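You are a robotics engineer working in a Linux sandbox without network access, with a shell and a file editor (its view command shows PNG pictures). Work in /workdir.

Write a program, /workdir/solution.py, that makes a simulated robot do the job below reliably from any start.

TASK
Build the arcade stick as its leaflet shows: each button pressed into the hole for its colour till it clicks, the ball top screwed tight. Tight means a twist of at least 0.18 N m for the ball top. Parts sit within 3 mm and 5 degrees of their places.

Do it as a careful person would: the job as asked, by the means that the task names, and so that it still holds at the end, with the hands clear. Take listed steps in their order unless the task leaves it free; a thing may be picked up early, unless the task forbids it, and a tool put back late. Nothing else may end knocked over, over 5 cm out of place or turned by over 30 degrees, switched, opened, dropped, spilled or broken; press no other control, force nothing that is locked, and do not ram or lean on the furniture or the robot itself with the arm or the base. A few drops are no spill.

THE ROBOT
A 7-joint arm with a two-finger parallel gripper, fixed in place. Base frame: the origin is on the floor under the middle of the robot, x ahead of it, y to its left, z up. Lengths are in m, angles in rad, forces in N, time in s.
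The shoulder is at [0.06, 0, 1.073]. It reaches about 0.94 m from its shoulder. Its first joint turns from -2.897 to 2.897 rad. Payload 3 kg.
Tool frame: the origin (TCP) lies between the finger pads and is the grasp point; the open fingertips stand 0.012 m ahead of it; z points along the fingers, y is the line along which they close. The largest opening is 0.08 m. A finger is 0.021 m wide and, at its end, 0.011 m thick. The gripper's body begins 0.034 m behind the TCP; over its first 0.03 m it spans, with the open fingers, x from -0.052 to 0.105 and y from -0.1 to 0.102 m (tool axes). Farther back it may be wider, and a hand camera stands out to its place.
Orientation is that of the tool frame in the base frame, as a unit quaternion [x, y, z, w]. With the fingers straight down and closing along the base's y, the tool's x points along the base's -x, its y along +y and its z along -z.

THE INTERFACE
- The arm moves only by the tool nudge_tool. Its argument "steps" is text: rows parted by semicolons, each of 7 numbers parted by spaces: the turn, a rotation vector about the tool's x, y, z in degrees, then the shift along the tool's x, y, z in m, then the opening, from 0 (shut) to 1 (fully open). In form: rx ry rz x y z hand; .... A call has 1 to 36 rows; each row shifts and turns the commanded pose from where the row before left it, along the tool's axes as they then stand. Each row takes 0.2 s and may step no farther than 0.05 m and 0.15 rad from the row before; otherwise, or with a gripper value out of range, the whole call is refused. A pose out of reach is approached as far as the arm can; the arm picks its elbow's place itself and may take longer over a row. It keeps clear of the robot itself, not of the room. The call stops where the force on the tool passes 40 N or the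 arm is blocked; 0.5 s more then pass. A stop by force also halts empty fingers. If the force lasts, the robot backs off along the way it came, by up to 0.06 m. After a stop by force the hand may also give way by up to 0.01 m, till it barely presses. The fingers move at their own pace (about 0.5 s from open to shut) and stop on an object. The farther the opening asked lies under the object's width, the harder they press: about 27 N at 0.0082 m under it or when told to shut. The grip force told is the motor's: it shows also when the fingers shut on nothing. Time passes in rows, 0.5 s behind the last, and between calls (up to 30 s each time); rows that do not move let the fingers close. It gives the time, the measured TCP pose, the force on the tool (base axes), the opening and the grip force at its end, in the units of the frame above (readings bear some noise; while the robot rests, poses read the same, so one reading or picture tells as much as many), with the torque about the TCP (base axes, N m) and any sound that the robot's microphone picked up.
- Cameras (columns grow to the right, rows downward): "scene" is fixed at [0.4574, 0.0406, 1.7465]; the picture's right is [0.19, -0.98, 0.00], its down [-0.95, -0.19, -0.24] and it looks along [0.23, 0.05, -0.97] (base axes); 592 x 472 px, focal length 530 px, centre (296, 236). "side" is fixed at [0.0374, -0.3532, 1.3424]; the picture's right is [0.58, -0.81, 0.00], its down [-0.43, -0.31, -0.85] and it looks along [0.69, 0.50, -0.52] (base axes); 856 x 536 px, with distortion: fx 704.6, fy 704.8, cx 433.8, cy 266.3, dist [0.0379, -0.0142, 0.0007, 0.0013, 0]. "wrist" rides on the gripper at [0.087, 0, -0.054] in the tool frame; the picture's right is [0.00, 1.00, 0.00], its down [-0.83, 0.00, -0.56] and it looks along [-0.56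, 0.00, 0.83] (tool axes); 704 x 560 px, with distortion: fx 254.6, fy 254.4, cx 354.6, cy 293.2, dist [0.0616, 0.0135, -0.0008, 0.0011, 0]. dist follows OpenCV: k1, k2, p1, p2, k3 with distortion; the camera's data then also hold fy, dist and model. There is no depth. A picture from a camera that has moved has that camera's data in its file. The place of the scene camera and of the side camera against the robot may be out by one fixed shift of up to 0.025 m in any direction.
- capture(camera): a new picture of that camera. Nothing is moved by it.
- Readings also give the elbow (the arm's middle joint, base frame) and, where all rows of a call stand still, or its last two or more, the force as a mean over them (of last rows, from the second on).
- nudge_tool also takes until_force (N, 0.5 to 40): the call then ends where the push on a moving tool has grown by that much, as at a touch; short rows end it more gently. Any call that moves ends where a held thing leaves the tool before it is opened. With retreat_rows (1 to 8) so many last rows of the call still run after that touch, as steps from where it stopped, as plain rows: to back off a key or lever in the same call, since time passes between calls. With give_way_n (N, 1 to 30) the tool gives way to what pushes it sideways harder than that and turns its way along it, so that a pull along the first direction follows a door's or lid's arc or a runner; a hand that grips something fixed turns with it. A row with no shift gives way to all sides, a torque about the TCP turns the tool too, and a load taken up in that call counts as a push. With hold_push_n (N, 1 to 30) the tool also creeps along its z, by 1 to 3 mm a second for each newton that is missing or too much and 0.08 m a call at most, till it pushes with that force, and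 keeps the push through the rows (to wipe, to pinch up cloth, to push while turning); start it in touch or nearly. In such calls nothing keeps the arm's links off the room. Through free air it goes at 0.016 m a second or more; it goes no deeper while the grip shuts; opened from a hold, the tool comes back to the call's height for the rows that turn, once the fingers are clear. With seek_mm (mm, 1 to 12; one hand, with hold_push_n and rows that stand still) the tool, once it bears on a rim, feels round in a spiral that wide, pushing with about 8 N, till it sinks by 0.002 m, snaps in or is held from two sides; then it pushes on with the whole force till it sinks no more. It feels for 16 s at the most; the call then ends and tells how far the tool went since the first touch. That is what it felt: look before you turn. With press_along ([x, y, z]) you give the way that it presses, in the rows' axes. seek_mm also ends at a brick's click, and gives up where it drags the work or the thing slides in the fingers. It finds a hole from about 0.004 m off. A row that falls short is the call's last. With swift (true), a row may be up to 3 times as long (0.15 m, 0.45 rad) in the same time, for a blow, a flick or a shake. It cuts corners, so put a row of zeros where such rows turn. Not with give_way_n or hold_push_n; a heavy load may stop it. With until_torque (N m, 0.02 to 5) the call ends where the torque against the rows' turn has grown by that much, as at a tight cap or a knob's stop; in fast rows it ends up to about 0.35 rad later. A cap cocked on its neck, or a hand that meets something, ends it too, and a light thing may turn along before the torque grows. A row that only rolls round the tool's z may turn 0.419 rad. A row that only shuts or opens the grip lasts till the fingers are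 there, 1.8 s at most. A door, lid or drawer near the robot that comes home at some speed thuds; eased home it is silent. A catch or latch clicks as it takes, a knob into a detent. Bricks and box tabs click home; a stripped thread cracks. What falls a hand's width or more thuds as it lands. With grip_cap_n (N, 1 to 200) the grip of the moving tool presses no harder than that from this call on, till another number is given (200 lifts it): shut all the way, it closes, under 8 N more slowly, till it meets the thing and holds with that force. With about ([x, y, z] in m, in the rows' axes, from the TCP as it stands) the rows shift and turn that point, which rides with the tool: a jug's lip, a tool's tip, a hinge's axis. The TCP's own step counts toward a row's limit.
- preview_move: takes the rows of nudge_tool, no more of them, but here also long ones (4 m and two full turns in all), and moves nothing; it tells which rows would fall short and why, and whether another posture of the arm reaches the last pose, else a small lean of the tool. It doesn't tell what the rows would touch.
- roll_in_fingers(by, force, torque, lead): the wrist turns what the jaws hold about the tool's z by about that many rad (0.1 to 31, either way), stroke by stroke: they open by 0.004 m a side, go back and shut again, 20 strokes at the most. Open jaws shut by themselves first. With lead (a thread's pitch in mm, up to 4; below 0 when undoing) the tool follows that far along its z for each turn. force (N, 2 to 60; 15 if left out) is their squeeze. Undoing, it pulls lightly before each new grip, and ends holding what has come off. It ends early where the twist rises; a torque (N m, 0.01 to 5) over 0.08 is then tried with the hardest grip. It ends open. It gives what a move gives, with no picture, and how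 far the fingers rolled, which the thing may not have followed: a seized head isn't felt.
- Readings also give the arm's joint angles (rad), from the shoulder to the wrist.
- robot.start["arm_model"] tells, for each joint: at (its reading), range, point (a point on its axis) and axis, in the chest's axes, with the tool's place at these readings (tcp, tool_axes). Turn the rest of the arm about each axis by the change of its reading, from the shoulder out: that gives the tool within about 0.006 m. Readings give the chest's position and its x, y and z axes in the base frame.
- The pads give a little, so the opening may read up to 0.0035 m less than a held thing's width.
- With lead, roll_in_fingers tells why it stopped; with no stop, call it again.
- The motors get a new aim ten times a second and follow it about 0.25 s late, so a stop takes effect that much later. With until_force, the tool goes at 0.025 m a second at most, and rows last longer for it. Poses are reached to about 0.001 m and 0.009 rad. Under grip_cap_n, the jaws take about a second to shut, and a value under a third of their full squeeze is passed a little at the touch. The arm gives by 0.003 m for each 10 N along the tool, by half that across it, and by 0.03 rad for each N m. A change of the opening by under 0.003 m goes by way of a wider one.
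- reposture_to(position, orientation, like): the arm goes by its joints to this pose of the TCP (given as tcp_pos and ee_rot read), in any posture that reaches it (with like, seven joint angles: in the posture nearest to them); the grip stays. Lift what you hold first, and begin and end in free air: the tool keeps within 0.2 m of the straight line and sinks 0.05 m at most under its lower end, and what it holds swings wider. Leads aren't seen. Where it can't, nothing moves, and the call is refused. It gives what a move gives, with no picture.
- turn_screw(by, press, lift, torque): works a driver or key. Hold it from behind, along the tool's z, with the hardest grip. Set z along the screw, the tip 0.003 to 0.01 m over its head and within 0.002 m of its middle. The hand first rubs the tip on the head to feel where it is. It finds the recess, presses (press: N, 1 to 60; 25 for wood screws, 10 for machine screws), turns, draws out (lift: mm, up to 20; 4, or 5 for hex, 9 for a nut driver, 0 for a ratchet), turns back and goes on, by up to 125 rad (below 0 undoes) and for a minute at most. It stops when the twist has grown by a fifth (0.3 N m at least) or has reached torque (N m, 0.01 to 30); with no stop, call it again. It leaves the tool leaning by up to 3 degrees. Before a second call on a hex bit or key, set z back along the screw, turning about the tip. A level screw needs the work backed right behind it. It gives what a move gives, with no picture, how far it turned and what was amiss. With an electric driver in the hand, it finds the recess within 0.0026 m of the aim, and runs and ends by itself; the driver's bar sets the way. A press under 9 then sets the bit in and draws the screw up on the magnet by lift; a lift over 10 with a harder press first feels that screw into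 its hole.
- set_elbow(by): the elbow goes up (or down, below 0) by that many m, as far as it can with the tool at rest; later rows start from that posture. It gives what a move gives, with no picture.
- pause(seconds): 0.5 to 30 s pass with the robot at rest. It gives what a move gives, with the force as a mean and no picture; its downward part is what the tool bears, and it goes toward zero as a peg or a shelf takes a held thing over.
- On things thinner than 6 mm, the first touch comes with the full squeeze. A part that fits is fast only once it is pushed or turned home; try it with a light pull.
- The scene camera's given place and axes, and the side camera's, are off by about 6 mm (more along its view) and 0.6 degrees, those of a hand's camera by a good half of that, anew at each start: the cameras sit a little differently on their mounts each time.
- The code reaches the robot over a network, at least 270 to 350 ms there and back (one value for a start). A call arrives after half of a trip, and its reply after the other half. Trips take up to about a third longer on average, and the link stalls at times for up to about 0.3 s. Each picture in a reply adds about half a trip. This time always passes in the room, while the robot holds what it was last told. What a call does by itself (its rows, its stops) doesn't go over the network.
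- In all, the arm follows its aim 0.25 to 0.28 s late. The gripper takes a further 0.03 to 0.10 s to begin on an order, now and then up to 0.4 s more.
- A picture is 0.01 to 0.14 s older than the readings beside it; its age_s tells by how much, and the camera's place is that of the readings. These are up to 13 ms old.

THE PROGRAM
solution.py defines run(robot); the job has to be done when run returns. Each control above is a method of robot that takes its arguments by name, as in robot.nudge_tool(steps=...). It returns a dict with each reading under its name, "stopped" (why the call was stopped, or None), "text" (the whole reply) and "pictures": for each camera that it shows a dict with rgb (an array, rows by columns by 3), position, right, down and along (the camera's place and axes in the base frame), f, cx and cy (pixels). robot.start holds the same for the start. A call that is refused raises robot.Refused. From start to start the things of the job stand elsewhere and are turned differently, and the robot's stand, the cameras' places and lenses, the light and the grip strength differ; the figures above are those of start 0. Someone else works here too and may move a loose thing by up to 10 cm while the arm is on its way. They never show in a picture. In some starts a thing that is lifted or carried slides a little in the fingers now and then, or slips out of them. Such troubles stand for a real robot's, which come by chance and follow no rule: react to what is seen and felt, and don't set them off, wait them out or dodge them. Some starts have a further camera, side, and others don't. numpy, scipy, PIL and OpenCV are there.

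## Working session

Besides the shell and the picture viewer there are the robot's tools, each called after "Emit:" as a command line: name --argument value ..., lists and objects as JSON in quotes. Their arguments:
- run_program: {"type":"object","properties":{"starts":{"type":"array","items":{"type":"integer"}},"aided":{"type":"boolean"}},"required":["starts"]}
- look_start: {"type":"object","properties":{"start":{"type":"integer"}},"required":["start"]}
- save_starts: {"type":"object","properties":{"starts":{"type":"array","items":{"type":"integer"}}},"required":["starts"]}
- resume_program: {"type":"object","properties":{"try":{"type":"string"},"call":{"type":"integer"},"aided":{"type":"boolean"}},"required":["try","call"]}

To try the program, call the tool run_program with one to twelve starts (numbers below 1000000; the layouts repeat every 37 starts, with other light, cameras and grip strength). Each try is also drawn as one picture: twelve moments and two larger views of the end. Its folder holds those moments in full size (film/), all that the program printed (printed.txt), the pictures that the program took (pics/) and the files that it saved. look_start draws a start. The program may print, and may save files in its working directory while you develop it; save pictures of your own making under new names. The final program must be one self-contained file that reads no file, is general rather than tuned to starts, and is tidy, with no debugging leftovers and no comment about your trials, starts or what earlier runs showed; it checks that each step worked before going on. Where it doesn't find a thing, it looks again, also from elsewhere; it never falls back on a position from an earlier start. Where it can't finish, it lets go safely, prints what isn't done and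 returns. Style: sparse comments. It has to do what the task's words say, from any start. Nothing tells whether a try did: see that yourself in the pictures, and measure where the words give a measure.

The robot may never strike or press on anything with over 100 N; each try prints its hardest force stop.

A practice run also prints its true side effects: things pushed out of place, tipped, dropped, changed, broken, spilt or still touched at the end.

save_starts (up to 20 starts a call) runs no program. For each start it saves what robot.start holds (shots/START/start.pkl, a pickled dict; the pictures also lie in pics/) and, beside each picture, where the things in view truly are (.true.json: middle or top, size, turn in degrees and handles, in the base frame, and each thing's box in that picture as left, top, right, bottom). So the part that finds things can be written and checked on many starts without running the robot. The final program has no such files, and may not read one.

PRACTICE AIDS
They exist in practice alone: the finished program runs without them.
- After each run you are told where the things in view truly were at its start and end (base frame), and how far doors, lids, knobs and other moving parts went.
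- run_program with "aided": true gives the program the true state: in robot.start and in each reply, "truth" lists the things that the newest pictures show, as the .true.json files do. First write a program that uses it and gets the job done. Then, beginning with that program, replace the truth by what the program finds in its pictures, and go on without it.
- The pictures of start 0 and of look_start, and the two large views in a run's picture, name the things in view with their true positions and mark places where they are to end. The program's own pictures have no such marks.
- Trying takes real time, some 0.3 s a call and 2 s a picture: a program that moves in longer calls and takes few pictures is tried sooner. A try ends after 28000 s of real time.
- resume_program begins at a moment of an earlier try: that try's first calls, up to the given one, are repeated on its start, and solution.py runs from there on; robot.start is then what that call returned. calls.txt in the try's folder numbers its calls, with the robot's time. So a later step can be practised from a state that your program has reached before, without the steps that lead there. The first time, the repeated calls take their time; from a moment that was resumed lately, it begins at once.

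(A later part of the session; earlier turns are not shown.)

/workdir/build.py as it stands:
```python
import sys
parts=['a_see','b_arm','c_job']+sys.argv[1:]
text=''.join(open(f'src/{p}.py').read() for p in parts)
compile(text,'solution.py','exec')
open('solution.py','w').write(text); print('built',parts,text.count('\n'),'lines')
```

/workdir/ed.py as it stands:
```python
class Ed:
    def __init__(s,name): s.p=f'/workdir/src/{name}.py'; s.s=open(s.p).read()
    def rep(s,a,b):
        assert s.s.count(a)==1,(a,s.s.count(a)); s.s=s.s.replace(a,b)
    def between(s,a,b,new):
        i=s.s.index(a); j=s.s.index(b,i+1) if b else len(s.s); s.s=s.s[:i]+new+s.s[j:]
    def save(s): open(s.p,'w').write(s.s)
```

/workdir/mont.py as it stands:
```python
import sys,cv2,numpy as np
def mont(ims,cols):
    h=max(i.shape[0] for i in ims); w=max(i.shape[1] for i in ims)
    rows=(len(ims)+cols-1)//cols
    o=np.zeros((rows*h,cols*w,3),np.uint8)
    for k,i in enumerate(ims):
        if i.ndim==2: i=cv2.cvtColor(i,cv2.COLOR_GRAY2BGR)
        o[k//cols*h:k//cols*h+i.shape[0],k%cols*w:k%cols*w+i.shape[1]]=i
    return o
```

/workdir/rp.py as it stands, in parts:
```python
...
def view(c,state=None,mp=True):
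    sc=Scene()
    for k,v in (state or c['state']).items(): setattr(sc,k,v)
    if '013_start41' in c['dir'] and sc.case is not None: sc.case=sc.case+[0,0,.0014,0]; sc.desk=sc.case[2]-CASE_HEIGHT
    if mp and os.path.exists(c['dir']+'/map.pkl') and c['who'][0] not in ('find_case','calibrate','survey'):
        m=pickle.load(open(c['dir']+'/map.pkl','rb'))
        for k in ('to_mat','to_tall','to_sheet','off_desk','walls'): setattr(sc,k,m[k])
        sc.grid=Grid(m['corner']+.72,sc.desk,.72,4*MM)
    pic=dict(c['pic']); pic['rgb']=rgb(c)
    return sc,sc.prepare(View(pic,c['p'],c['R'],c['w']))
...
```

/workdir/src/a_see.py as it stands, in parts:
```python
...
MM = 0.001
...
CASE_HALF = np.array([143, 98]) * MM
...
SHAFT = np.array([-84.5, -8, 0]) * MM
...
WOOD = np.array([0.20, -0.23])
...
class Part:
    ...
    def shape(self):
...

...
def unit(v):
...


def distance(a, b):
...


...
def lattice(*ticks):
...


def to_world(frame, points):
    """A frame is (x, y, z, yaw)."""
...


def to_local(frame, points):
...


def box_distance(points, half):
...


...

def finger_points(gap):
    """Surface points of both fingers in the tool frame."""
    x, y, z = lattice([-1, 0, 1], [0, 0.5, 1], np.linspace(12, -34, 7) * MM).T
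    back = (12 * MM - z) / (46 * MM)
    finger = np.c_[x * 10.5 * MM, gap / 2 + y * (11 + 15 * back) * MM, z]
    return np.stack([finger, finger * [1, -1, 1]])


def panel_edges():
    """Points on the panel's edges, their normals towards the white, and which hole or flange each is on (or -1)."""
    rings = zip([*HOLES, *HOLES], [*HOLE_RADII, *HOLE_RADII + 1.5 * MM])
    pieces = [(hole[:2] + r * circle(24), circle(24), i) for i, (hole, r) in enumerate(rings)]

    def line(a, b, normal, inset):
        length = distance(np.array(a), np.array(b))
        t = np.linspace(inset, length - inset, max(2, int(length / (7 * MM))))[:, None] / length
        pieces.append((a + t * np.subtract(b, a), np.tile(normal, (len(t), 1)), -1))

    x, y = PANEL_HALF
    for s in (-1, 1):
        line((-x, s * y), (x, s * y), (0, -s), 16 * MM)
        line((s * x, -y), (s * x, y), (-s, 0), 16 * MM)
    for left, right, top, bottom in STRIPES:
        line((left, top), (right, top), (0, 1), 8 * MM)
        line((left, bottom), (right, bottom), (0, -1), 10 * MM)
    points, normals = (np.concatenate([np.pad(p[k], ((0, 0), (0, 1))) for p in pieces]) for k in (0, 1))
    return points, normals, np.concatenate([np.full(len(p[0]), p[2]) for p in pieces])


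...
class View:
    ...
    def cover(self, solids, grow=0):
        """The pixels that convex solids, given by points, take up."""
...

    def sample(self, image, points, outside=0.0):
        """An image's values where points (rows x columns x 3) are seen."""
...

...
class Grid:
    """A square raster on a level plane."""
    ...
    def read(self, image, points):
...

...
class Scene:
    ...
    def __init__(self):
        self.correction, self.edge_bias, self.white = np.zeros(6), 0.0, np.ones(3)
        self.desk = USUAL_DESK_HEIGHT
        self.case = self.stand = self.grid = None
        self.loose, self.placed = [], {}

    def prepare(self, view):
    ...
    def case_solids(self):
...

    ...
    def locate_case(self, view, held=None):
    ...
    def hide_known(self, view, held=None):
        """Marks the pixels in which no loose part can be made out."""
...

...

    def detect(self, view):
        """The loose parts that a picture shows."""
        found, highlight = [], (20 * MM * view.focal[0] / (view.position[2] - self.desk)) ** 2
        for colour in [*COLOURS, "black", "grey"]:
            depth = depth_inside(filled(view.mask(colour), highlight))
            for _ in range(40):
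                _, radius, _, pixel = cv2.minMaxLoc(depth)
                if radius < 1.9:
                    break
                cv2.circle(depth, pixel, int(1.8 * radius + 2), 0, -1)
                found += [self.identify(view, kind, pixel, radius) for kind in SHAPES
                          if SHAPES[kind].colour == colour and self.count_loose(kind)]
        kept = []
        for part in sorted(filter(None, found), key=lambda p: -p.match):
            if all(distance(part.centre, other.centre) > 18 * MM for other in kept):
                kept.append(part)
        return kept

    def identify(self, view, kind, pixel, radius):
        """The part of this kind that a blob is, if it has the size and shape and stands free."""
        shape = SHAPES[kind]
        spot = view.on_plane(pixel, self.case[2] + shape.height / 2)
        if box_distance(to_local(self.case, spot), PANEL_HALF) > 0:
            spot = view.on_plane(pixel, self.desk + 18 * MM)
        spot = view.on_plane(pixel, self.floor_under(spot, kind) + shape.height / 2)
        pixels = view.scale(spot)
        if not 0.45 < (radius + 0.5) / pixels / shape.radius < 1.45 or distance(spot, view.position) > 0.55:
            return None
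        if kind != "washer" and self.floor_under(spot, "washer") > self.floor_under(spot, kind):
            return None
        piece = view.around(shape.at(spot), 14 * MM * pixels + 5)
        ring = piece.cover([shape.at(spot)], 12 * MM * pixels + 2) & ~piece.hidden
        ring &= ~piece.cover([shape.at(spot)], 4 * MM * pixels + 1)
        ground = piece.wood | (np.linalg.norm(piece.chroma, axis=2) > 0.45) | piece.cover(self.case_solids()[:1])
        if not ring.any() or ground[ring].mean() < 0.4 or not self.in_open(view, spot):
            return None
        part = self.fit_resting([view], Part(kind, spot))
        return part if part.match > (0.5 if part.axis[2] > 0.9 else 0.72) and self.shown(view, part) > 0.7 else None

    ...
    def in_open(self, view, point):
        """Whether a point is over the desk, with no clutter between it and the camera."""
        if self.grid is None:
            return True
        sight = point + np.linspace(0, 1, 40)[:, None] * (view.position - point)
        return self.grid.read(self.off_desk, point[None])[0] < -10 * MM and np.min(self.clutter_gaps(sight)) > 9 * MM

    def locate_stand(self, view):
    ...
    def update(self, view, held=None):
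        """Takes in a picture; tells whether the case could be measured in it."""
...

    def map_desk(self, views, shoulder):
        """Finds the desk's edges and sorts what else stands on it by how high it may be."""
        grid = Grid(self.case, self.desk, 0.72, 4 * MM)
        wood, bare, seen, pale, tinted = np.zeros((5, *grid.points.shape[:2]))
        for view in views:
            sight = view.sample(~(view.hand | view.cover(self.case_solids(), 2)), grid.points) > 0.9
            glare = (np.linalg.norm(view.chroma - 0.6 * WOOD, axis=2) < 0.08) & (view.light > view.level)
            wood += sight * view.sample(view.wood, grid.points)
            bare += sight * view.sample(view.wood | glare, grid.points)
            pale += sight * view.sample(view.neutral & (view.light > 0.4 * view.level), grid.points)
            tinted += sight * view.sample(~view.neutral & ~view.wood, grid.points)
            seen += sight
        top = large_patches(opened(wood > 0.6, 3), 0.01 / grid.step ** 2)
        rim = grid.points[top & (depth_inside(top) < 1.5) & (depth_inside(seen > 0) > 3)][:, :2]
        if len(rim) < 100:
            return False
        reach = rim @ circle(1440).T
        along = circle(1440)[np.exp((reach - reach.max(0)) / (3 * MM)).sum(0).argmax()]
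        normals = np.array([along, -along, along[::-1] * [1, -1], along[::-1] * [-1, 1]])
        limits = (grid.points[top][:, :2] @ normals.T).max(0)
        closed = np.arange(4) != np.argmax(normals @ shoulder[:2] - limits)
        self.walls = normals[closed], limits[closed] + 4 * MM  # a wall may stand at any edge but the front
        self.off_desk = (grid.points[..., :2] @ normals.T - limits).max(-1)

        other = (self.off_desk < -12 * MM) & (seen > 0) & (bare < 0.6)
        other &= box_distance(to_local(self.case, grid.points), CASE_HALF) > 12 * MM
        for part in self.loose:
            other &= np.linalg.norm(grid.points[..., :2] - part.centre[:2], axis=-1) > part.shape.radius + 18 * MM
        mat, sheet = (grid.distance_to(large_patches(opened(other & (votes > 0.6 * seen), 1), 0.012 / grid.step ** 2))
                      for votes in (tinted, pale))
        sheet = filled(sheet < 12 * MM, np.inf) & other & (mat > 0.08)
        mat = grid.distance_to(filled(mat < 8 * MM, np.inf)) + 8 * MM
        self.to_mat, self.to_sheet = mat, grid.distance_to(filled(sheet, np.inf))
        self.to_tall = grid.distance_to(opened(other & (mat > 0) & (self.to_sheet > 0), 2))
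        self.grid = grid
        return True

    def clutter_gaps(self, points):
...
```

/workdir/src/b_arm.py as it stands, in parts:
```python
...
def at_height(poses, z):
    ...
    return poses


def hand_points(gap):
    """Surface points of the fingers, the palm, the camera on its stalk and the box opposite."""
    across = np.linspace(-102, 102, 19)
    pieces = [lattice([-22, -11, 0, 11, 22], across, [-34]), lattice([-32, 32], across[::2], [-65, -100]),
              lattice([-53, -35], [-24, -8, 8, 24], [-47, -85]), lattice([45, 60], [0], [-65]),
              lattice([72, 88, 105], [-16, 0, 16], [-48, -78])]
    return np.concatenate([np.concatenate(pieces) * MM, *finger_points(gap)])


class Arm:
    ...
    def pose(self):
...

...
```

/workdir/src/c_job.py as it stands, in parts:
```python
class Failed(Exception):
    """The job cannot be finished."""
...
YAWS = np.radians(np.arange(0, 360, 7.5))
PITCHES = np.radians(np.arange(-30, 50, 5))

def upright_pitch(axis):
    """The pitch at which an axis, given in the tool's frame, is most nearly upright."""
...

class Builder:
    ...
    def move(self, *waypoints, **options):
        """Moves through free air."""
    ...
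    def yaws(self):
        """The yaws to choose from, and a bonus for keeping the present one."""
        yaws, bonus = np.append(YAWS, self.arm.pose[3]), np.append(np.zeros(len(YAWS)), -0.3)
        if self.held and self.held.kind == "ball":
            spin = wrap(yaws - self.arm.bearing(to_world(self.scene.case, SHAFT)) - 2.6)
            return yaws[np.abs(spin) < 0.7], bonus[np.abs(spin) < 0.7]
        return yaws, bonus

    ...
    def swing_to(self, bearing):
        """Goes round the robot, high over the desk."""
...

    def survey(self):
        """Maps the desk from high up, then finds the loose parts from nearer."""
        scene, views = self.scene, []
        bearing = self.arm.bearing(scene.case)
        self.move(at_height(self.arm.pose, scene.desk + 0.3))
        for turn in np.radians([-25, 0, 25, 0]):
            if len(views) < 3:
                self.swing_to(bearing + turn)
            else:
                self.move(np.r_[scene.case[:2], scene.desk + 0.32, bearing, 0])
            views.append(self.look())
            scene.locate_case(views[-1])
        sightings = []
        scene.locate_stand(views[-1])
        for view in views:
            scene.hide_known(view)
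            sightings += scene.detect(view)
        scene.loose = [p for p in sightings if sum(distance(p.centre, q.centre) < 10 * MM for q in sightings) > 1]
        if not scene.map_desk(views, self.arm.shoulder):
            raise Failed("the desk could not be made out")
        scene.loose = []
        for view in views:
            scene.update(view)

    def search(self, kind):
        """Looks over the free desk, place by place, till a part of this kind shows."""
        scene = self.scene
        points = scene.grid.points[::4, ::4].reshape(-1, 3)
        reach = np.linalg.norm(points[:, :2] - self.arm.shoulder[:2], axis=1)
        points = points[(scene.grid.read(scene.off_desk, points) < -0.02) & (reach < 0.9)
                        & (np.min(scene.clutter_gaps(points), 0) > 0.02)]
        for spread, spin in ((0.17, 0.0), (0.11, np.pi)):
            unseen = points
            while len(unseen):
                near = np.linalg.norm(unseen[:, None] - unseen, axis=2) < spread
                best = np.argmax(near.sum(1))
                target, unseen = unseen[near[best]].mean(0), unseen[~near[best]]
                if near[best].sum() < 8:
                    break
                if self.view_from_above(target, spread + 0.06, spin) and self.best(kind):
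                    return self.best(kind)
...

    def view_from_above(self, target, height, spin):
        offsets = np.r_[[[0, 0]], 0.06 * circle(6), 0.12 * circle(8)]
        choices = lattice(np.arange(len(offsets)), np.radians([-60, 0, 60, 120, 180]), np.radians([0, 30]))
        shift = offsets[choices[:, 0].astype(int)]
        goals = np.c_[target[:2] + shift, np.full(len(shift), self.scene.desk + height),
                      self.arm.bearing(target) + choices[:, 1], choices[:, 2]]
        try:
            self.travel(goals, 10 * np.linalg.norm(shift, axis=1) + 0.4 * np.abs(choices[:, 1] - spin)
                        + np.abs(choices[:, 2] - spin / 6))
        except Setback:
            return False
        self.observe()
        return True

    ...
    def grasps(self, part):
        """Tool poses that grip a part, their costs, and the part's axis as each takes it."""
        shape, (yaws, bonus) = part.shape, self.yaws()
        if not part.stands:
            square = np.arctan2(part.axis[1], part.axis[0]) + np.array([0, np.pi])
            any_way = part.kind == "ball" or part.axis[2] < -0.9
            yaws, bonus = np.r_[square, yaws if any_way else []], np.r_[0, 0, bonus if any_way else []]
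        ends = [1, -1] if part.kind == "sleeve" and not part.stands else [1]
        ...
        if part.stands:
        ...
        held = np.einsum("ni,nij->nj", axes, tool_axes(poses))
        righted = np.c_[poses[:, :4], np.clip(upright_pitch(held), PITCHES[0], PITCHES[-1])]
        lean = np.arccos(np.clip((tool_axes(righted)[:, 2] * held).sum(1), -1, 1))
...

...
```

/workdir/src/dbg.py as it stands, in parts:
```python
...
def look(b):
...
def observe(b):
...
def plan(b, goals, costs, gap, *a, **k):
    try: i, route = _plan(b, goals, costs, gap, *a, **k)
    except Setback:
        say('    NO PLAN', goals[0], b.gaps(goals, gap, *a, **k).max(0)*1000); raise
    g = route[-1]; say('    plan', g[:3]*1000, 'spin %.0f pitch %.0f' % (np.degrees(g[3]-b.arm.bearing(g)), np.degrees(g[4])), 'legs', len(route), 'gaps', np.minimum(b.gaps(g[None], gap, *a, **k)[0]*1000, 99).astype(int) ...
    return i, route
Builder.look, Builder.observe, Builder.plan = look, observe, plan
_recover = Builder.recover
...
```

View /workdir/v/a.png

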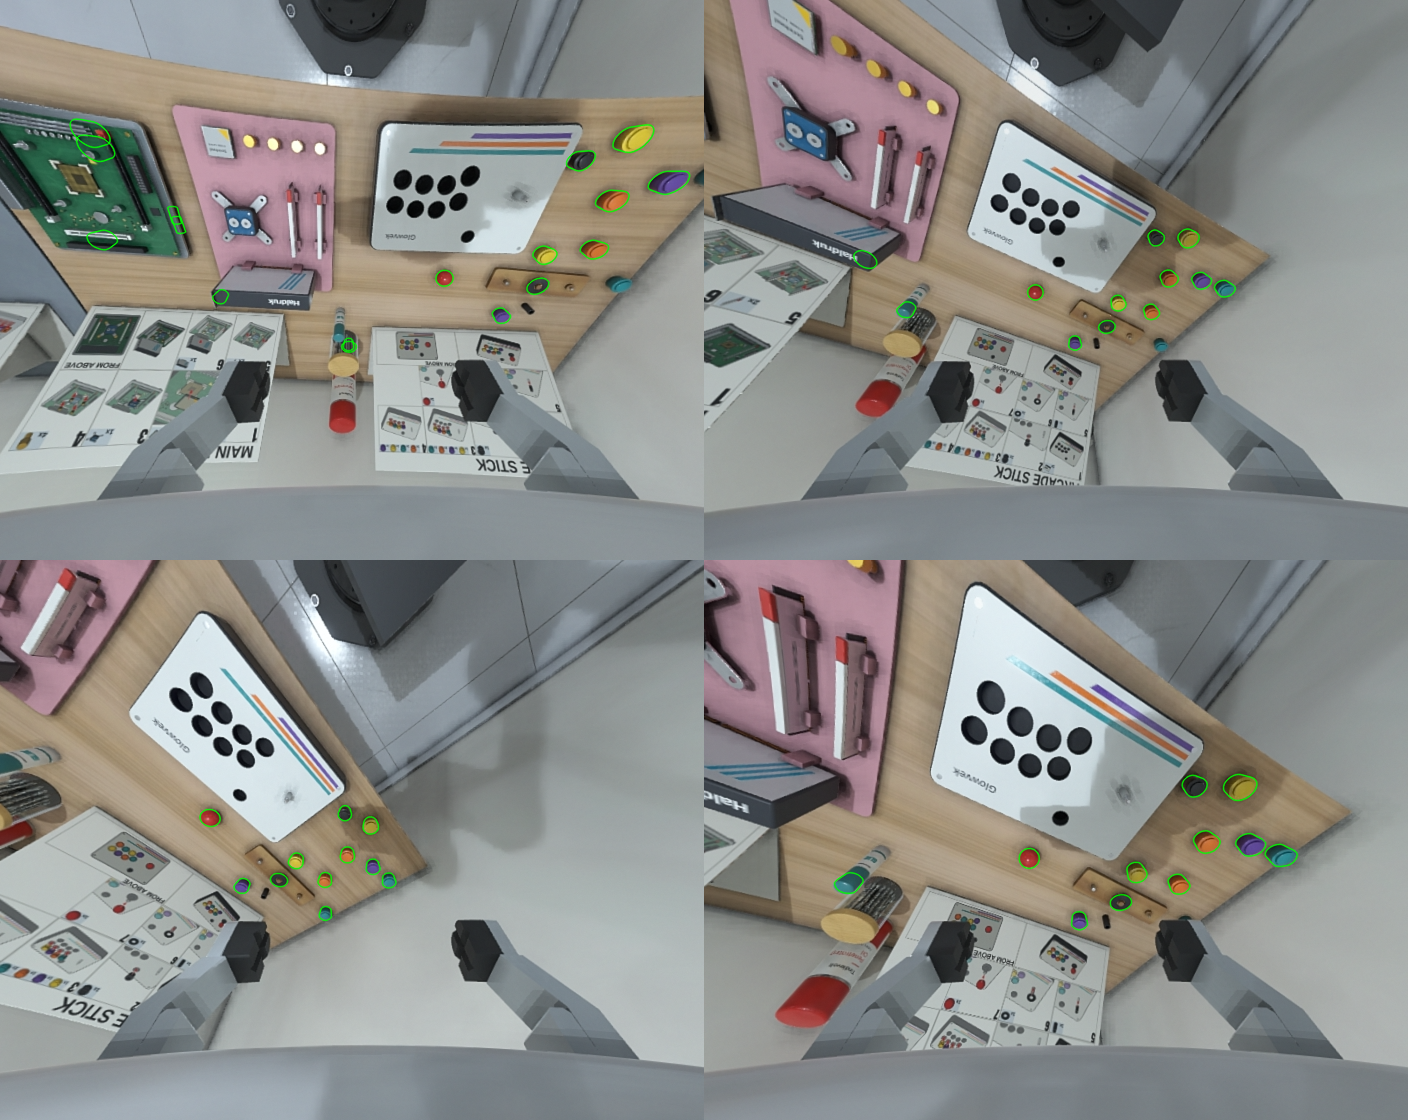

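```bash
cd /workdir && python - <<'EOF'
from ed import Ed
e=Ed('a_see'); rep=e.rep
e.between('def finger_points(gap):','def panel_edges','''def finger_points(gap):
    """Surface points of both fingers in the tool frame."""
    outline = [(0, 12), (5.5, 12), (11, 12), (0, 4), (11, 4), (0, -4), (11, -4), (16, -4), (22, -4), (0, -13), (22, -13),
               (22, -23), (0, -34), (26, -34)]
    finger = np.array([(x, y + gap / 2 / MM, z) for x in (-10.5, 0, 10.5) for y, z in outline]) * MM
    return np.stack([finger, finger * [1, -1, 1]])


''')
rep('''        self.case = self.stand = self.grid = None
        self.loose, self.placed = [], {}
''','''        self.case = self.stand = self.grid = self.walls = self.votes = None
        self.loose, self.placed, self.sightings = [], {}, []
''')
rep('''    def detect(self, view):
        """The loose parts that a picture shows."""
''','''    def detect(self, view, among_clutter=False):
        """The loose parts that a picture shows."""
''')
rep("self.identify(view, kind, pixel, radius) for kind","self.identify(view, kind, pixel, radius, among_clutter) for kind")
rep("def identify(self, view, kind, pixel, radius):","def identify(self, view, kind, pixel, radius, among_clutter):")
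rep("or not self.in_open(view, spot):","or not (among_clutter or self.in_open(view, spot)):")
rep("distance(spot, view.position) > 0.55","distance(spot, view.position) > 0.65")
rep('''        if self.grid is None:
            return True
''','''        if self.walls is None:
            return True
''')
rep('''        if self.grid is None:
            return [np.ones''','''        if self.walls is None:
            return [np.ones''')
e.between('    def map_desk(self','        top = large_patches','''    def gather(self, view):
        """Adds what a picture shows of the desk's top to the evidence for the map."""
        if self.grid is None:
            self.grid = Grid(self.case, self.desk, 0.72, 4 * MM)
            self.votes = np.zeros((5, *self.grid.points.shape[:2]))
        points = self.grid.points
        sight = view.sample(~(view.hand | view.cover(self.case_solids(), 2)), points) > 0.9
        sight &= unit(view.position - points)[..., 2] > 0.35
        glare = (np.linalg.norm(view.chroma - 0.6 * WOOD, axis=2) < 0.08) & (view.light > view.level)
        masks = view.wood, view.wood | glare, view.neutral & (view.light > 0.4 * view.level), ~view.neutral & ~view.wood
        self.votes += [sight * view.sample(mask, points) for mask in masks] + [sight]
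        self.hide_known(view)
        self.sightings += self.detect(view, among_clutter=True)

    def map_desk(self, shoulder):
        """Finds the desk's edges and sorts what else stands on it by how high it may be."""
        grid, (wood, bare, pale, tinted, seen) = self.grid, self.votes
''')
rep("limits[closed] + 4 * MM","limits[closed] + 10 * MM")
rep('''        for part in self.loose:
            other &= np.linalg.norm(grid.points[..., :2] - part.centre[:2], axis=-1) > part.shape.radius + 18 * MM
''','''        for part in self.sightings:
            if sum(p.kind == part.kind and distance(p.centre, part.centre) < 7 * MM for p in self.sightings) > 1:
                other &= np.linalg.norm(grid.points[..., :2] - part.centre[:2], axis=-1) > part.shape.radius + 18 * MM
''')
rep('''        self.grid = grid
        return True
''','''        return True
''')
e.save()

e=Ed('b_arm'); rep=e.rep
e.between('''    across = np.linspace(-102''','''    return np.concatenate([np.concatenate(pieces)''','''    across = np.linspace(-102, 102, 19)
    x, y = lattice([-29, -19, -10, 0, 10, 19, 29], across).T
    palm = np.c_[x, y, -np.maximum(np.interp(np.abs(x), [10, 19, 29], [23, 26, 31]), np.interp(np.abs(y), [66, 102], [23, 37]))]
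    pieces = [palm, lattice([-33, 33], across[::2], [-38, -65, -100]), lattice([-53, -40], [-24, -8, 8, 24], [-47, -85]),
              lattice([45, 60], [0], [-60]), lattice([72, 88, 105], [-16, 0, 16], [-49, -78])]
''')
e.save()

e=Ed('c_job'); rep=e.rep
e.between('    def survey(self):','    def view_from_above','''    def survey(self):
        """Maps the desk from high up, then looks it over from nearer."""
        scene, views = self.scene, []
        bearing = self.arm.bearing(scene.case)
        self.move(at_height(self.arm.pose, scene.desk + 0.3))
        for turn in np.radians([-25, 0, 25]):
            self.swing_to(bearing + turn)
            views.append(self.look())
        self.move(np.r_[scene.case[:2], scene.desk + 0.32, bearing, 0])
        views.append(self.look())
        for view in views:
            scene.locate_case(view)
            scene.locate_stand(view)
            scene.gather(view)
        if not scene.map_desk(self.arm.shoulder):
            raise Failed("the desk could not be made out")
        for view in views:
            scene.update(view)
        self.tour(0.15, 0.0, 0.5)

    def tour(self, spread, spin, extent, wanted=None):
        """Looks over the desk round the case, place by place, or till a part of the wanted kind shows."""
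        scene = self.scene
        points = scene.grid.points[::4, ::4].reshape(-1, 3)
        reach, away = (np.linalg.norm(points[:, :2] - place[:2], axis=1) for place in (self.arm.shoulder, scene.case))
        covered = np.min([scene.grid.read(image, points) for image in (scene.to_mat, scene.to_sheet, -scene.off_desk)], 0)
        free = (covered > 0.015) & (reach < 0.9) & (away < extent)
        unseen = points[free & (box_distance(to_local(scene.case, points), CASE_HALF) > 0)]
        parts_side = to_world(scene.case, SHAFT)
        while len(unseen) and not (wanted and self.best(wanted)):
            near = np.linalg.norm(unseen[:, None] - unseen, axis=2) < spread
            best = np.argmax(near.sum(1) / (0.2 + np.linalg.norm(unseen - parts_side, axis=1)))
            target, unseen = unseen[near[best]].mean(0), unseen[~near[best]]
            view = near[best].sum() > 15 and self.view_from_above(target, spread + 0.07, spin)
            if view:
                scene.gather(view)
                scene.map_desk(self.arm.shoulder)

    def search(self, kind):
        for spread, spin, extent in ((0.13, 0.0, 0.5), (0.11, np.pi, 0.5), (0.13, np.pi / 2, 1.0)):
            self.tour(spread, spin, extent, kind)
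            if self.best(kind):
                return self.best(kind)
        raise Failed(f"no {kind} part can be found")

''')
rep('''        except Setback:
            return False
        self.observe()
        return True
''','''        except Setback:
            return None
        return self.observe()
''')
rep('''        yaws, bonus = np.append(YAWS, self.arm.pose[3]), np.append(np.zeros(len(YAWS)), -0.3)
''','''        across = self.scene.walls[0][0]
        yaws = np.append(YAWS + np.arctan2(across[1], across[0]), self.arm.pose[3])
        bonus = np.append(np.zeros(len(YAWS)), -0.3)
''')
rep("PITCHES = np.radians(np.arange(-30, 50, 5))","PITCHES = np.radians(np.arange(-35, 55, 5))")
rep("np.clip(upright_pitch(held), PITCHES[0], PITCHES[-1])","np.clip(upright_pitch(held), PITCHES[1], PITCHES[-2])")
e.save()
s=open('rp.py').read()
s=s.replace("        sc.grid=Grid","        sc.grid=Grid")
EOF
python build.py dbg oracle
```

```text
built ['a_see', 'b_arm', 'c_job', 'dbg', 'oracle'] 1472 lines
```

Emit:
run_program --starts '[46,51,54]' --aided true

```text
start 46: the program ran to its end; ended at 917 s after 290 calls; force stops 2, the hardest at 40 N; side effects: none; picture: runs/018_start46/film.png
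truly, at the start (base frame, m): arcade stick case middle [0.429, 0.206, 0.786], turned -88.0 degrees; shaft sleeve middle [0.675, 0.454, 0.754], turned 1.0 degrees; dust washer middle [0.609, 0.44, 0.763], turned -92.0 degrees; arcade button middle [0.395, 0.605, 0.753], turned -138.0 degrees; arcade button middle [0.433, 0.483, 0.753], turned 141.0 degrees; arcade button middle [0.701, 0.403, 0.753], turned 153.0 degrees; arcade button middle [0.345, 0.45, 0.753], turned -51.0 degrees; arcade button middle [0.404, 0.546, 0.753], turned -82.0 degrees; arcade button middle [0.54, 0.425, 0.753], turned -84.0 degrees; arcade button middle [0.599, 0.604, 0.753], turned -64.0 degrees; arcade button middle [0.524, 0.511, 0.753], turned 163.0 degrees; small start button middle [0.373, 0.395, 0.753], turned -7.0 degrees; ball top middle [0.605, 0.24, 0.756], turned -138.0 degrees; memory stick middle [0.498, -0.031, 0.769], turned -90.0 degrees; thumb nut middle [0.375, -0.03, 0.762], turned -90.0 degrees; memory stick middle [0.498, -0.081, 0.769], turned -90.0 degrees
truly, at the end (base frame, m): arcade stick case middle [0.429, 0.206, 0.786], turned -88.0 degrees; shaft sleeve middle [0.418, 0.291, 0.808], turned -1.0 degrees; dust washer middle [0.418, 0.291, 0.795], turned -92.0 degrees; arcade button middle [0.435, 0.204, 0.789], turned 177.0 degrees; arcade button middle [0.45, 0.171, 0.789], turned 43.0 degrees; arcade button middle [0.451, 0.135, 0.789], turned 153.0 degrees; arcade button middle [0.411, 0.177, 0.789], turned -54.0 degrees; arcade button middle [0.396, 0.21, 0.789], turned -135.0 degrees; arcade button middle [0.446, 0.099, 0.789], turned -47.0 degrees; arcade button middle [0.412, 0.141, 0.789], turned -100.0 degrees; arcade button middle [0.407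, 0.105, 0.789], turned 163.0 degrees; small start button middle [0.494, 0.24, 0.789], turned -10.0 degrees; ball top middle [0.419, 0.291, 0.838], turned -113.0 degrees; memory stick middle [0.498, -0.031, 0.769], turned -90.0 degrees; thumb nut middle [0.375, -0.03, 0.762], turned -90.0 degrees; thumb nut middle [0.375, -0.066, 0.762], turned -90.0 degrees
calls 290 pics 89 simt 916.5 cpu 145

start 51: the program ran to its end; ended at 1058 s after 363 calls; force stops 0; side effects: none; picture: runs/018_start51/film.png
truly, at the start (base frame, m): arcade stick case middle [0.413, 0.31, 0.786], turned -90.0 degrees; shaft sleeve middle [0.338, 0.492, 0.754], turned 38.0 degrees; dust washer middle [0.581, 0.584, 0.763], turned -92.0 degrees; arcade button middle [0.579, 0.316, 0.753], turned 92.0 degrees; arcade button middle [0.322, 0.547, 0.753], turned 135.0 degrees; arcade button middle [0.426, 0.534, 0.753], turned -55.0 degrees; arcade button middle [0.502, 0.562, 0.753], turned 133.0 degrees; arcade button middle [0.459, 0.687, 0.753], turned 44.0 degrees; arcade button middle [0.298, 0.639, 0.753], turned 10.0 degrees; arcade button middle [0.502, 0.625, 0.753], turned 20.0 degrees; arcade button middle [0.656, 0.623, 0.753], turned 39.0 degrees; small start button middle [0.555, 0.397, 0.753], turned -125.0 degrees; ball top middle [0.377, 0.614, 0.756], turned 170.0 degrees
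truly, at the end (base frame, m): arcade stick case middle [0.413, 0.31, 0.786], turned -90.0 degrees; shaft sleeve middle [0.405, 0.395, 0.808], turned 38.0 degrees; dust washer middle [0.405, 0.395, 0.795], turned -92.0 degrees; arcade button middle [0.419, 0.308, 0.789], turned 92.0 degrees; arcade button middle [0.433, 0.274, 0.789], turned 37.0 degrees; arcade button middle [0.433, 0.238, 0.789], turned -87.0 degrees; arcade button middle [0.427, 0.202, 0.789], turned 124.0 degrees; arcade button middle [0.38, 0.315, 0.789], turned -38.0 degrees; arcade button middle [0.394, 0.281, 0.789], turned 11.0 degrees; arcade button middle [0.394, 0.245, 0.789], turned 18.0 degrees; arcade button middle [0.388, 0.209, 0.789], turned 174.0 degrees; small start button middle [0.479, 0.342, 0.789], turned -125.0 degrees; ball top middle [0.405, 0.395, 0.838], turned -141.0 degrees; memory stick middle [0.448, 0.069, 0.769], turned -90.0 degrees; memory stick middle [0.448, 0.019, 0.769], turned -90.0 degrees; glue stick middle [0.675, 0.115, 0.788], turned -90.0 degrees
again@271: the part does not go in
calls 363 pics 101 simt 1057.0 cpu 171

start 54: the program ran to its end; ended at 1134 s after 356 calls; force stops 0; side effects: board leaflet was pushed out of place; picture: runs/018_start54/film.png
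truly, at the start (base frame, m): arcade stick case middle [0.52, 0.283, 0.786], turned -180.0 degrees; shaft sleeve middle [0.641, 0.49, 0.754], turned 22.0 degrees; dust washer middle [0.544, 0.506, 0.763], turned -98.0 degrees; arcade button middle [0.326, 0.435, 0.753], turned 62.0 degrees; arcade button middle [0.465, 0.458, 0.753], turned 149.0 degrees; arcade button middle [0.374, 0.707, 0.753], turned 41.0 degrees; arcade button middle [0.296, 0.584, 0.753], turned -21.0 degrees; arcade button middle [0.512, 0.686, 0.753], turned 171.0 degrees; arcade button middle [0.385, 0.562, 0.753], turned 105.0 degrees; arcade button middle [0.392, 0.462, 0.753], turned 27.0 degrees; arcade button middle [0.437, 0.639, 0.753], turned -2.0 degrees; small start button middle [0.632, 0.654, 0.753], turned 145.0 degrees; ball top middle [0.439, 0.701, 0.756], turned 126.0 degrees
truly, at the end (base frame, m): arcade stick case middle [0.52, 0.284, 0.786], turned -180.0 degrees; shaft sleeve middle [0.605, 0.292, 0.808], turned 21.0 degrees; dust washer middle [0.605, 0.292, 0.795], turned -98.0 degrees; arcade button middle [0.518, 0.278, 0.789], turned 61.0 degrees; arcade button middle [0.484, 0.263, 0.789], turned 103.0 degrees; arcade button middle [0.524, 0.317, 0.789], turned 41.0 degrees; arcade button middle [0.491, 0.302, 0.789], turned -20.0 degrees; arcade button middle [0.448, 0.263, 0.789], turned 86.0 degrees; arcade button middle [0.412, 0.269, 0.789], turned 104.0 degrees; arcade button middle [0.455, 0.302, 0.789], turned 28.0 degrees; arcade button middle [0.419, 0.308, 0.789], turned -3.0 degrees; small start button middle [0.552, 0.218, 0.789], turned 146.0 degrees; ball top middle [0.604, 0.292, 0.838], turned 156.0 degrees; glue stick middle [0.675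, 0.115, 0.788], turned -90.0 degrees; memory stick middle [0.448, 0.069, 0.769], turned -90.0 degrees; leaflet middle [0.795, 0.415, 0.873], turned -86.0 degrees
again@54: the fingers met something
again@61: the fingers met something
again@68: the fingers met something
calls 356 pics 113 simt 1133.2 cpu 230
```

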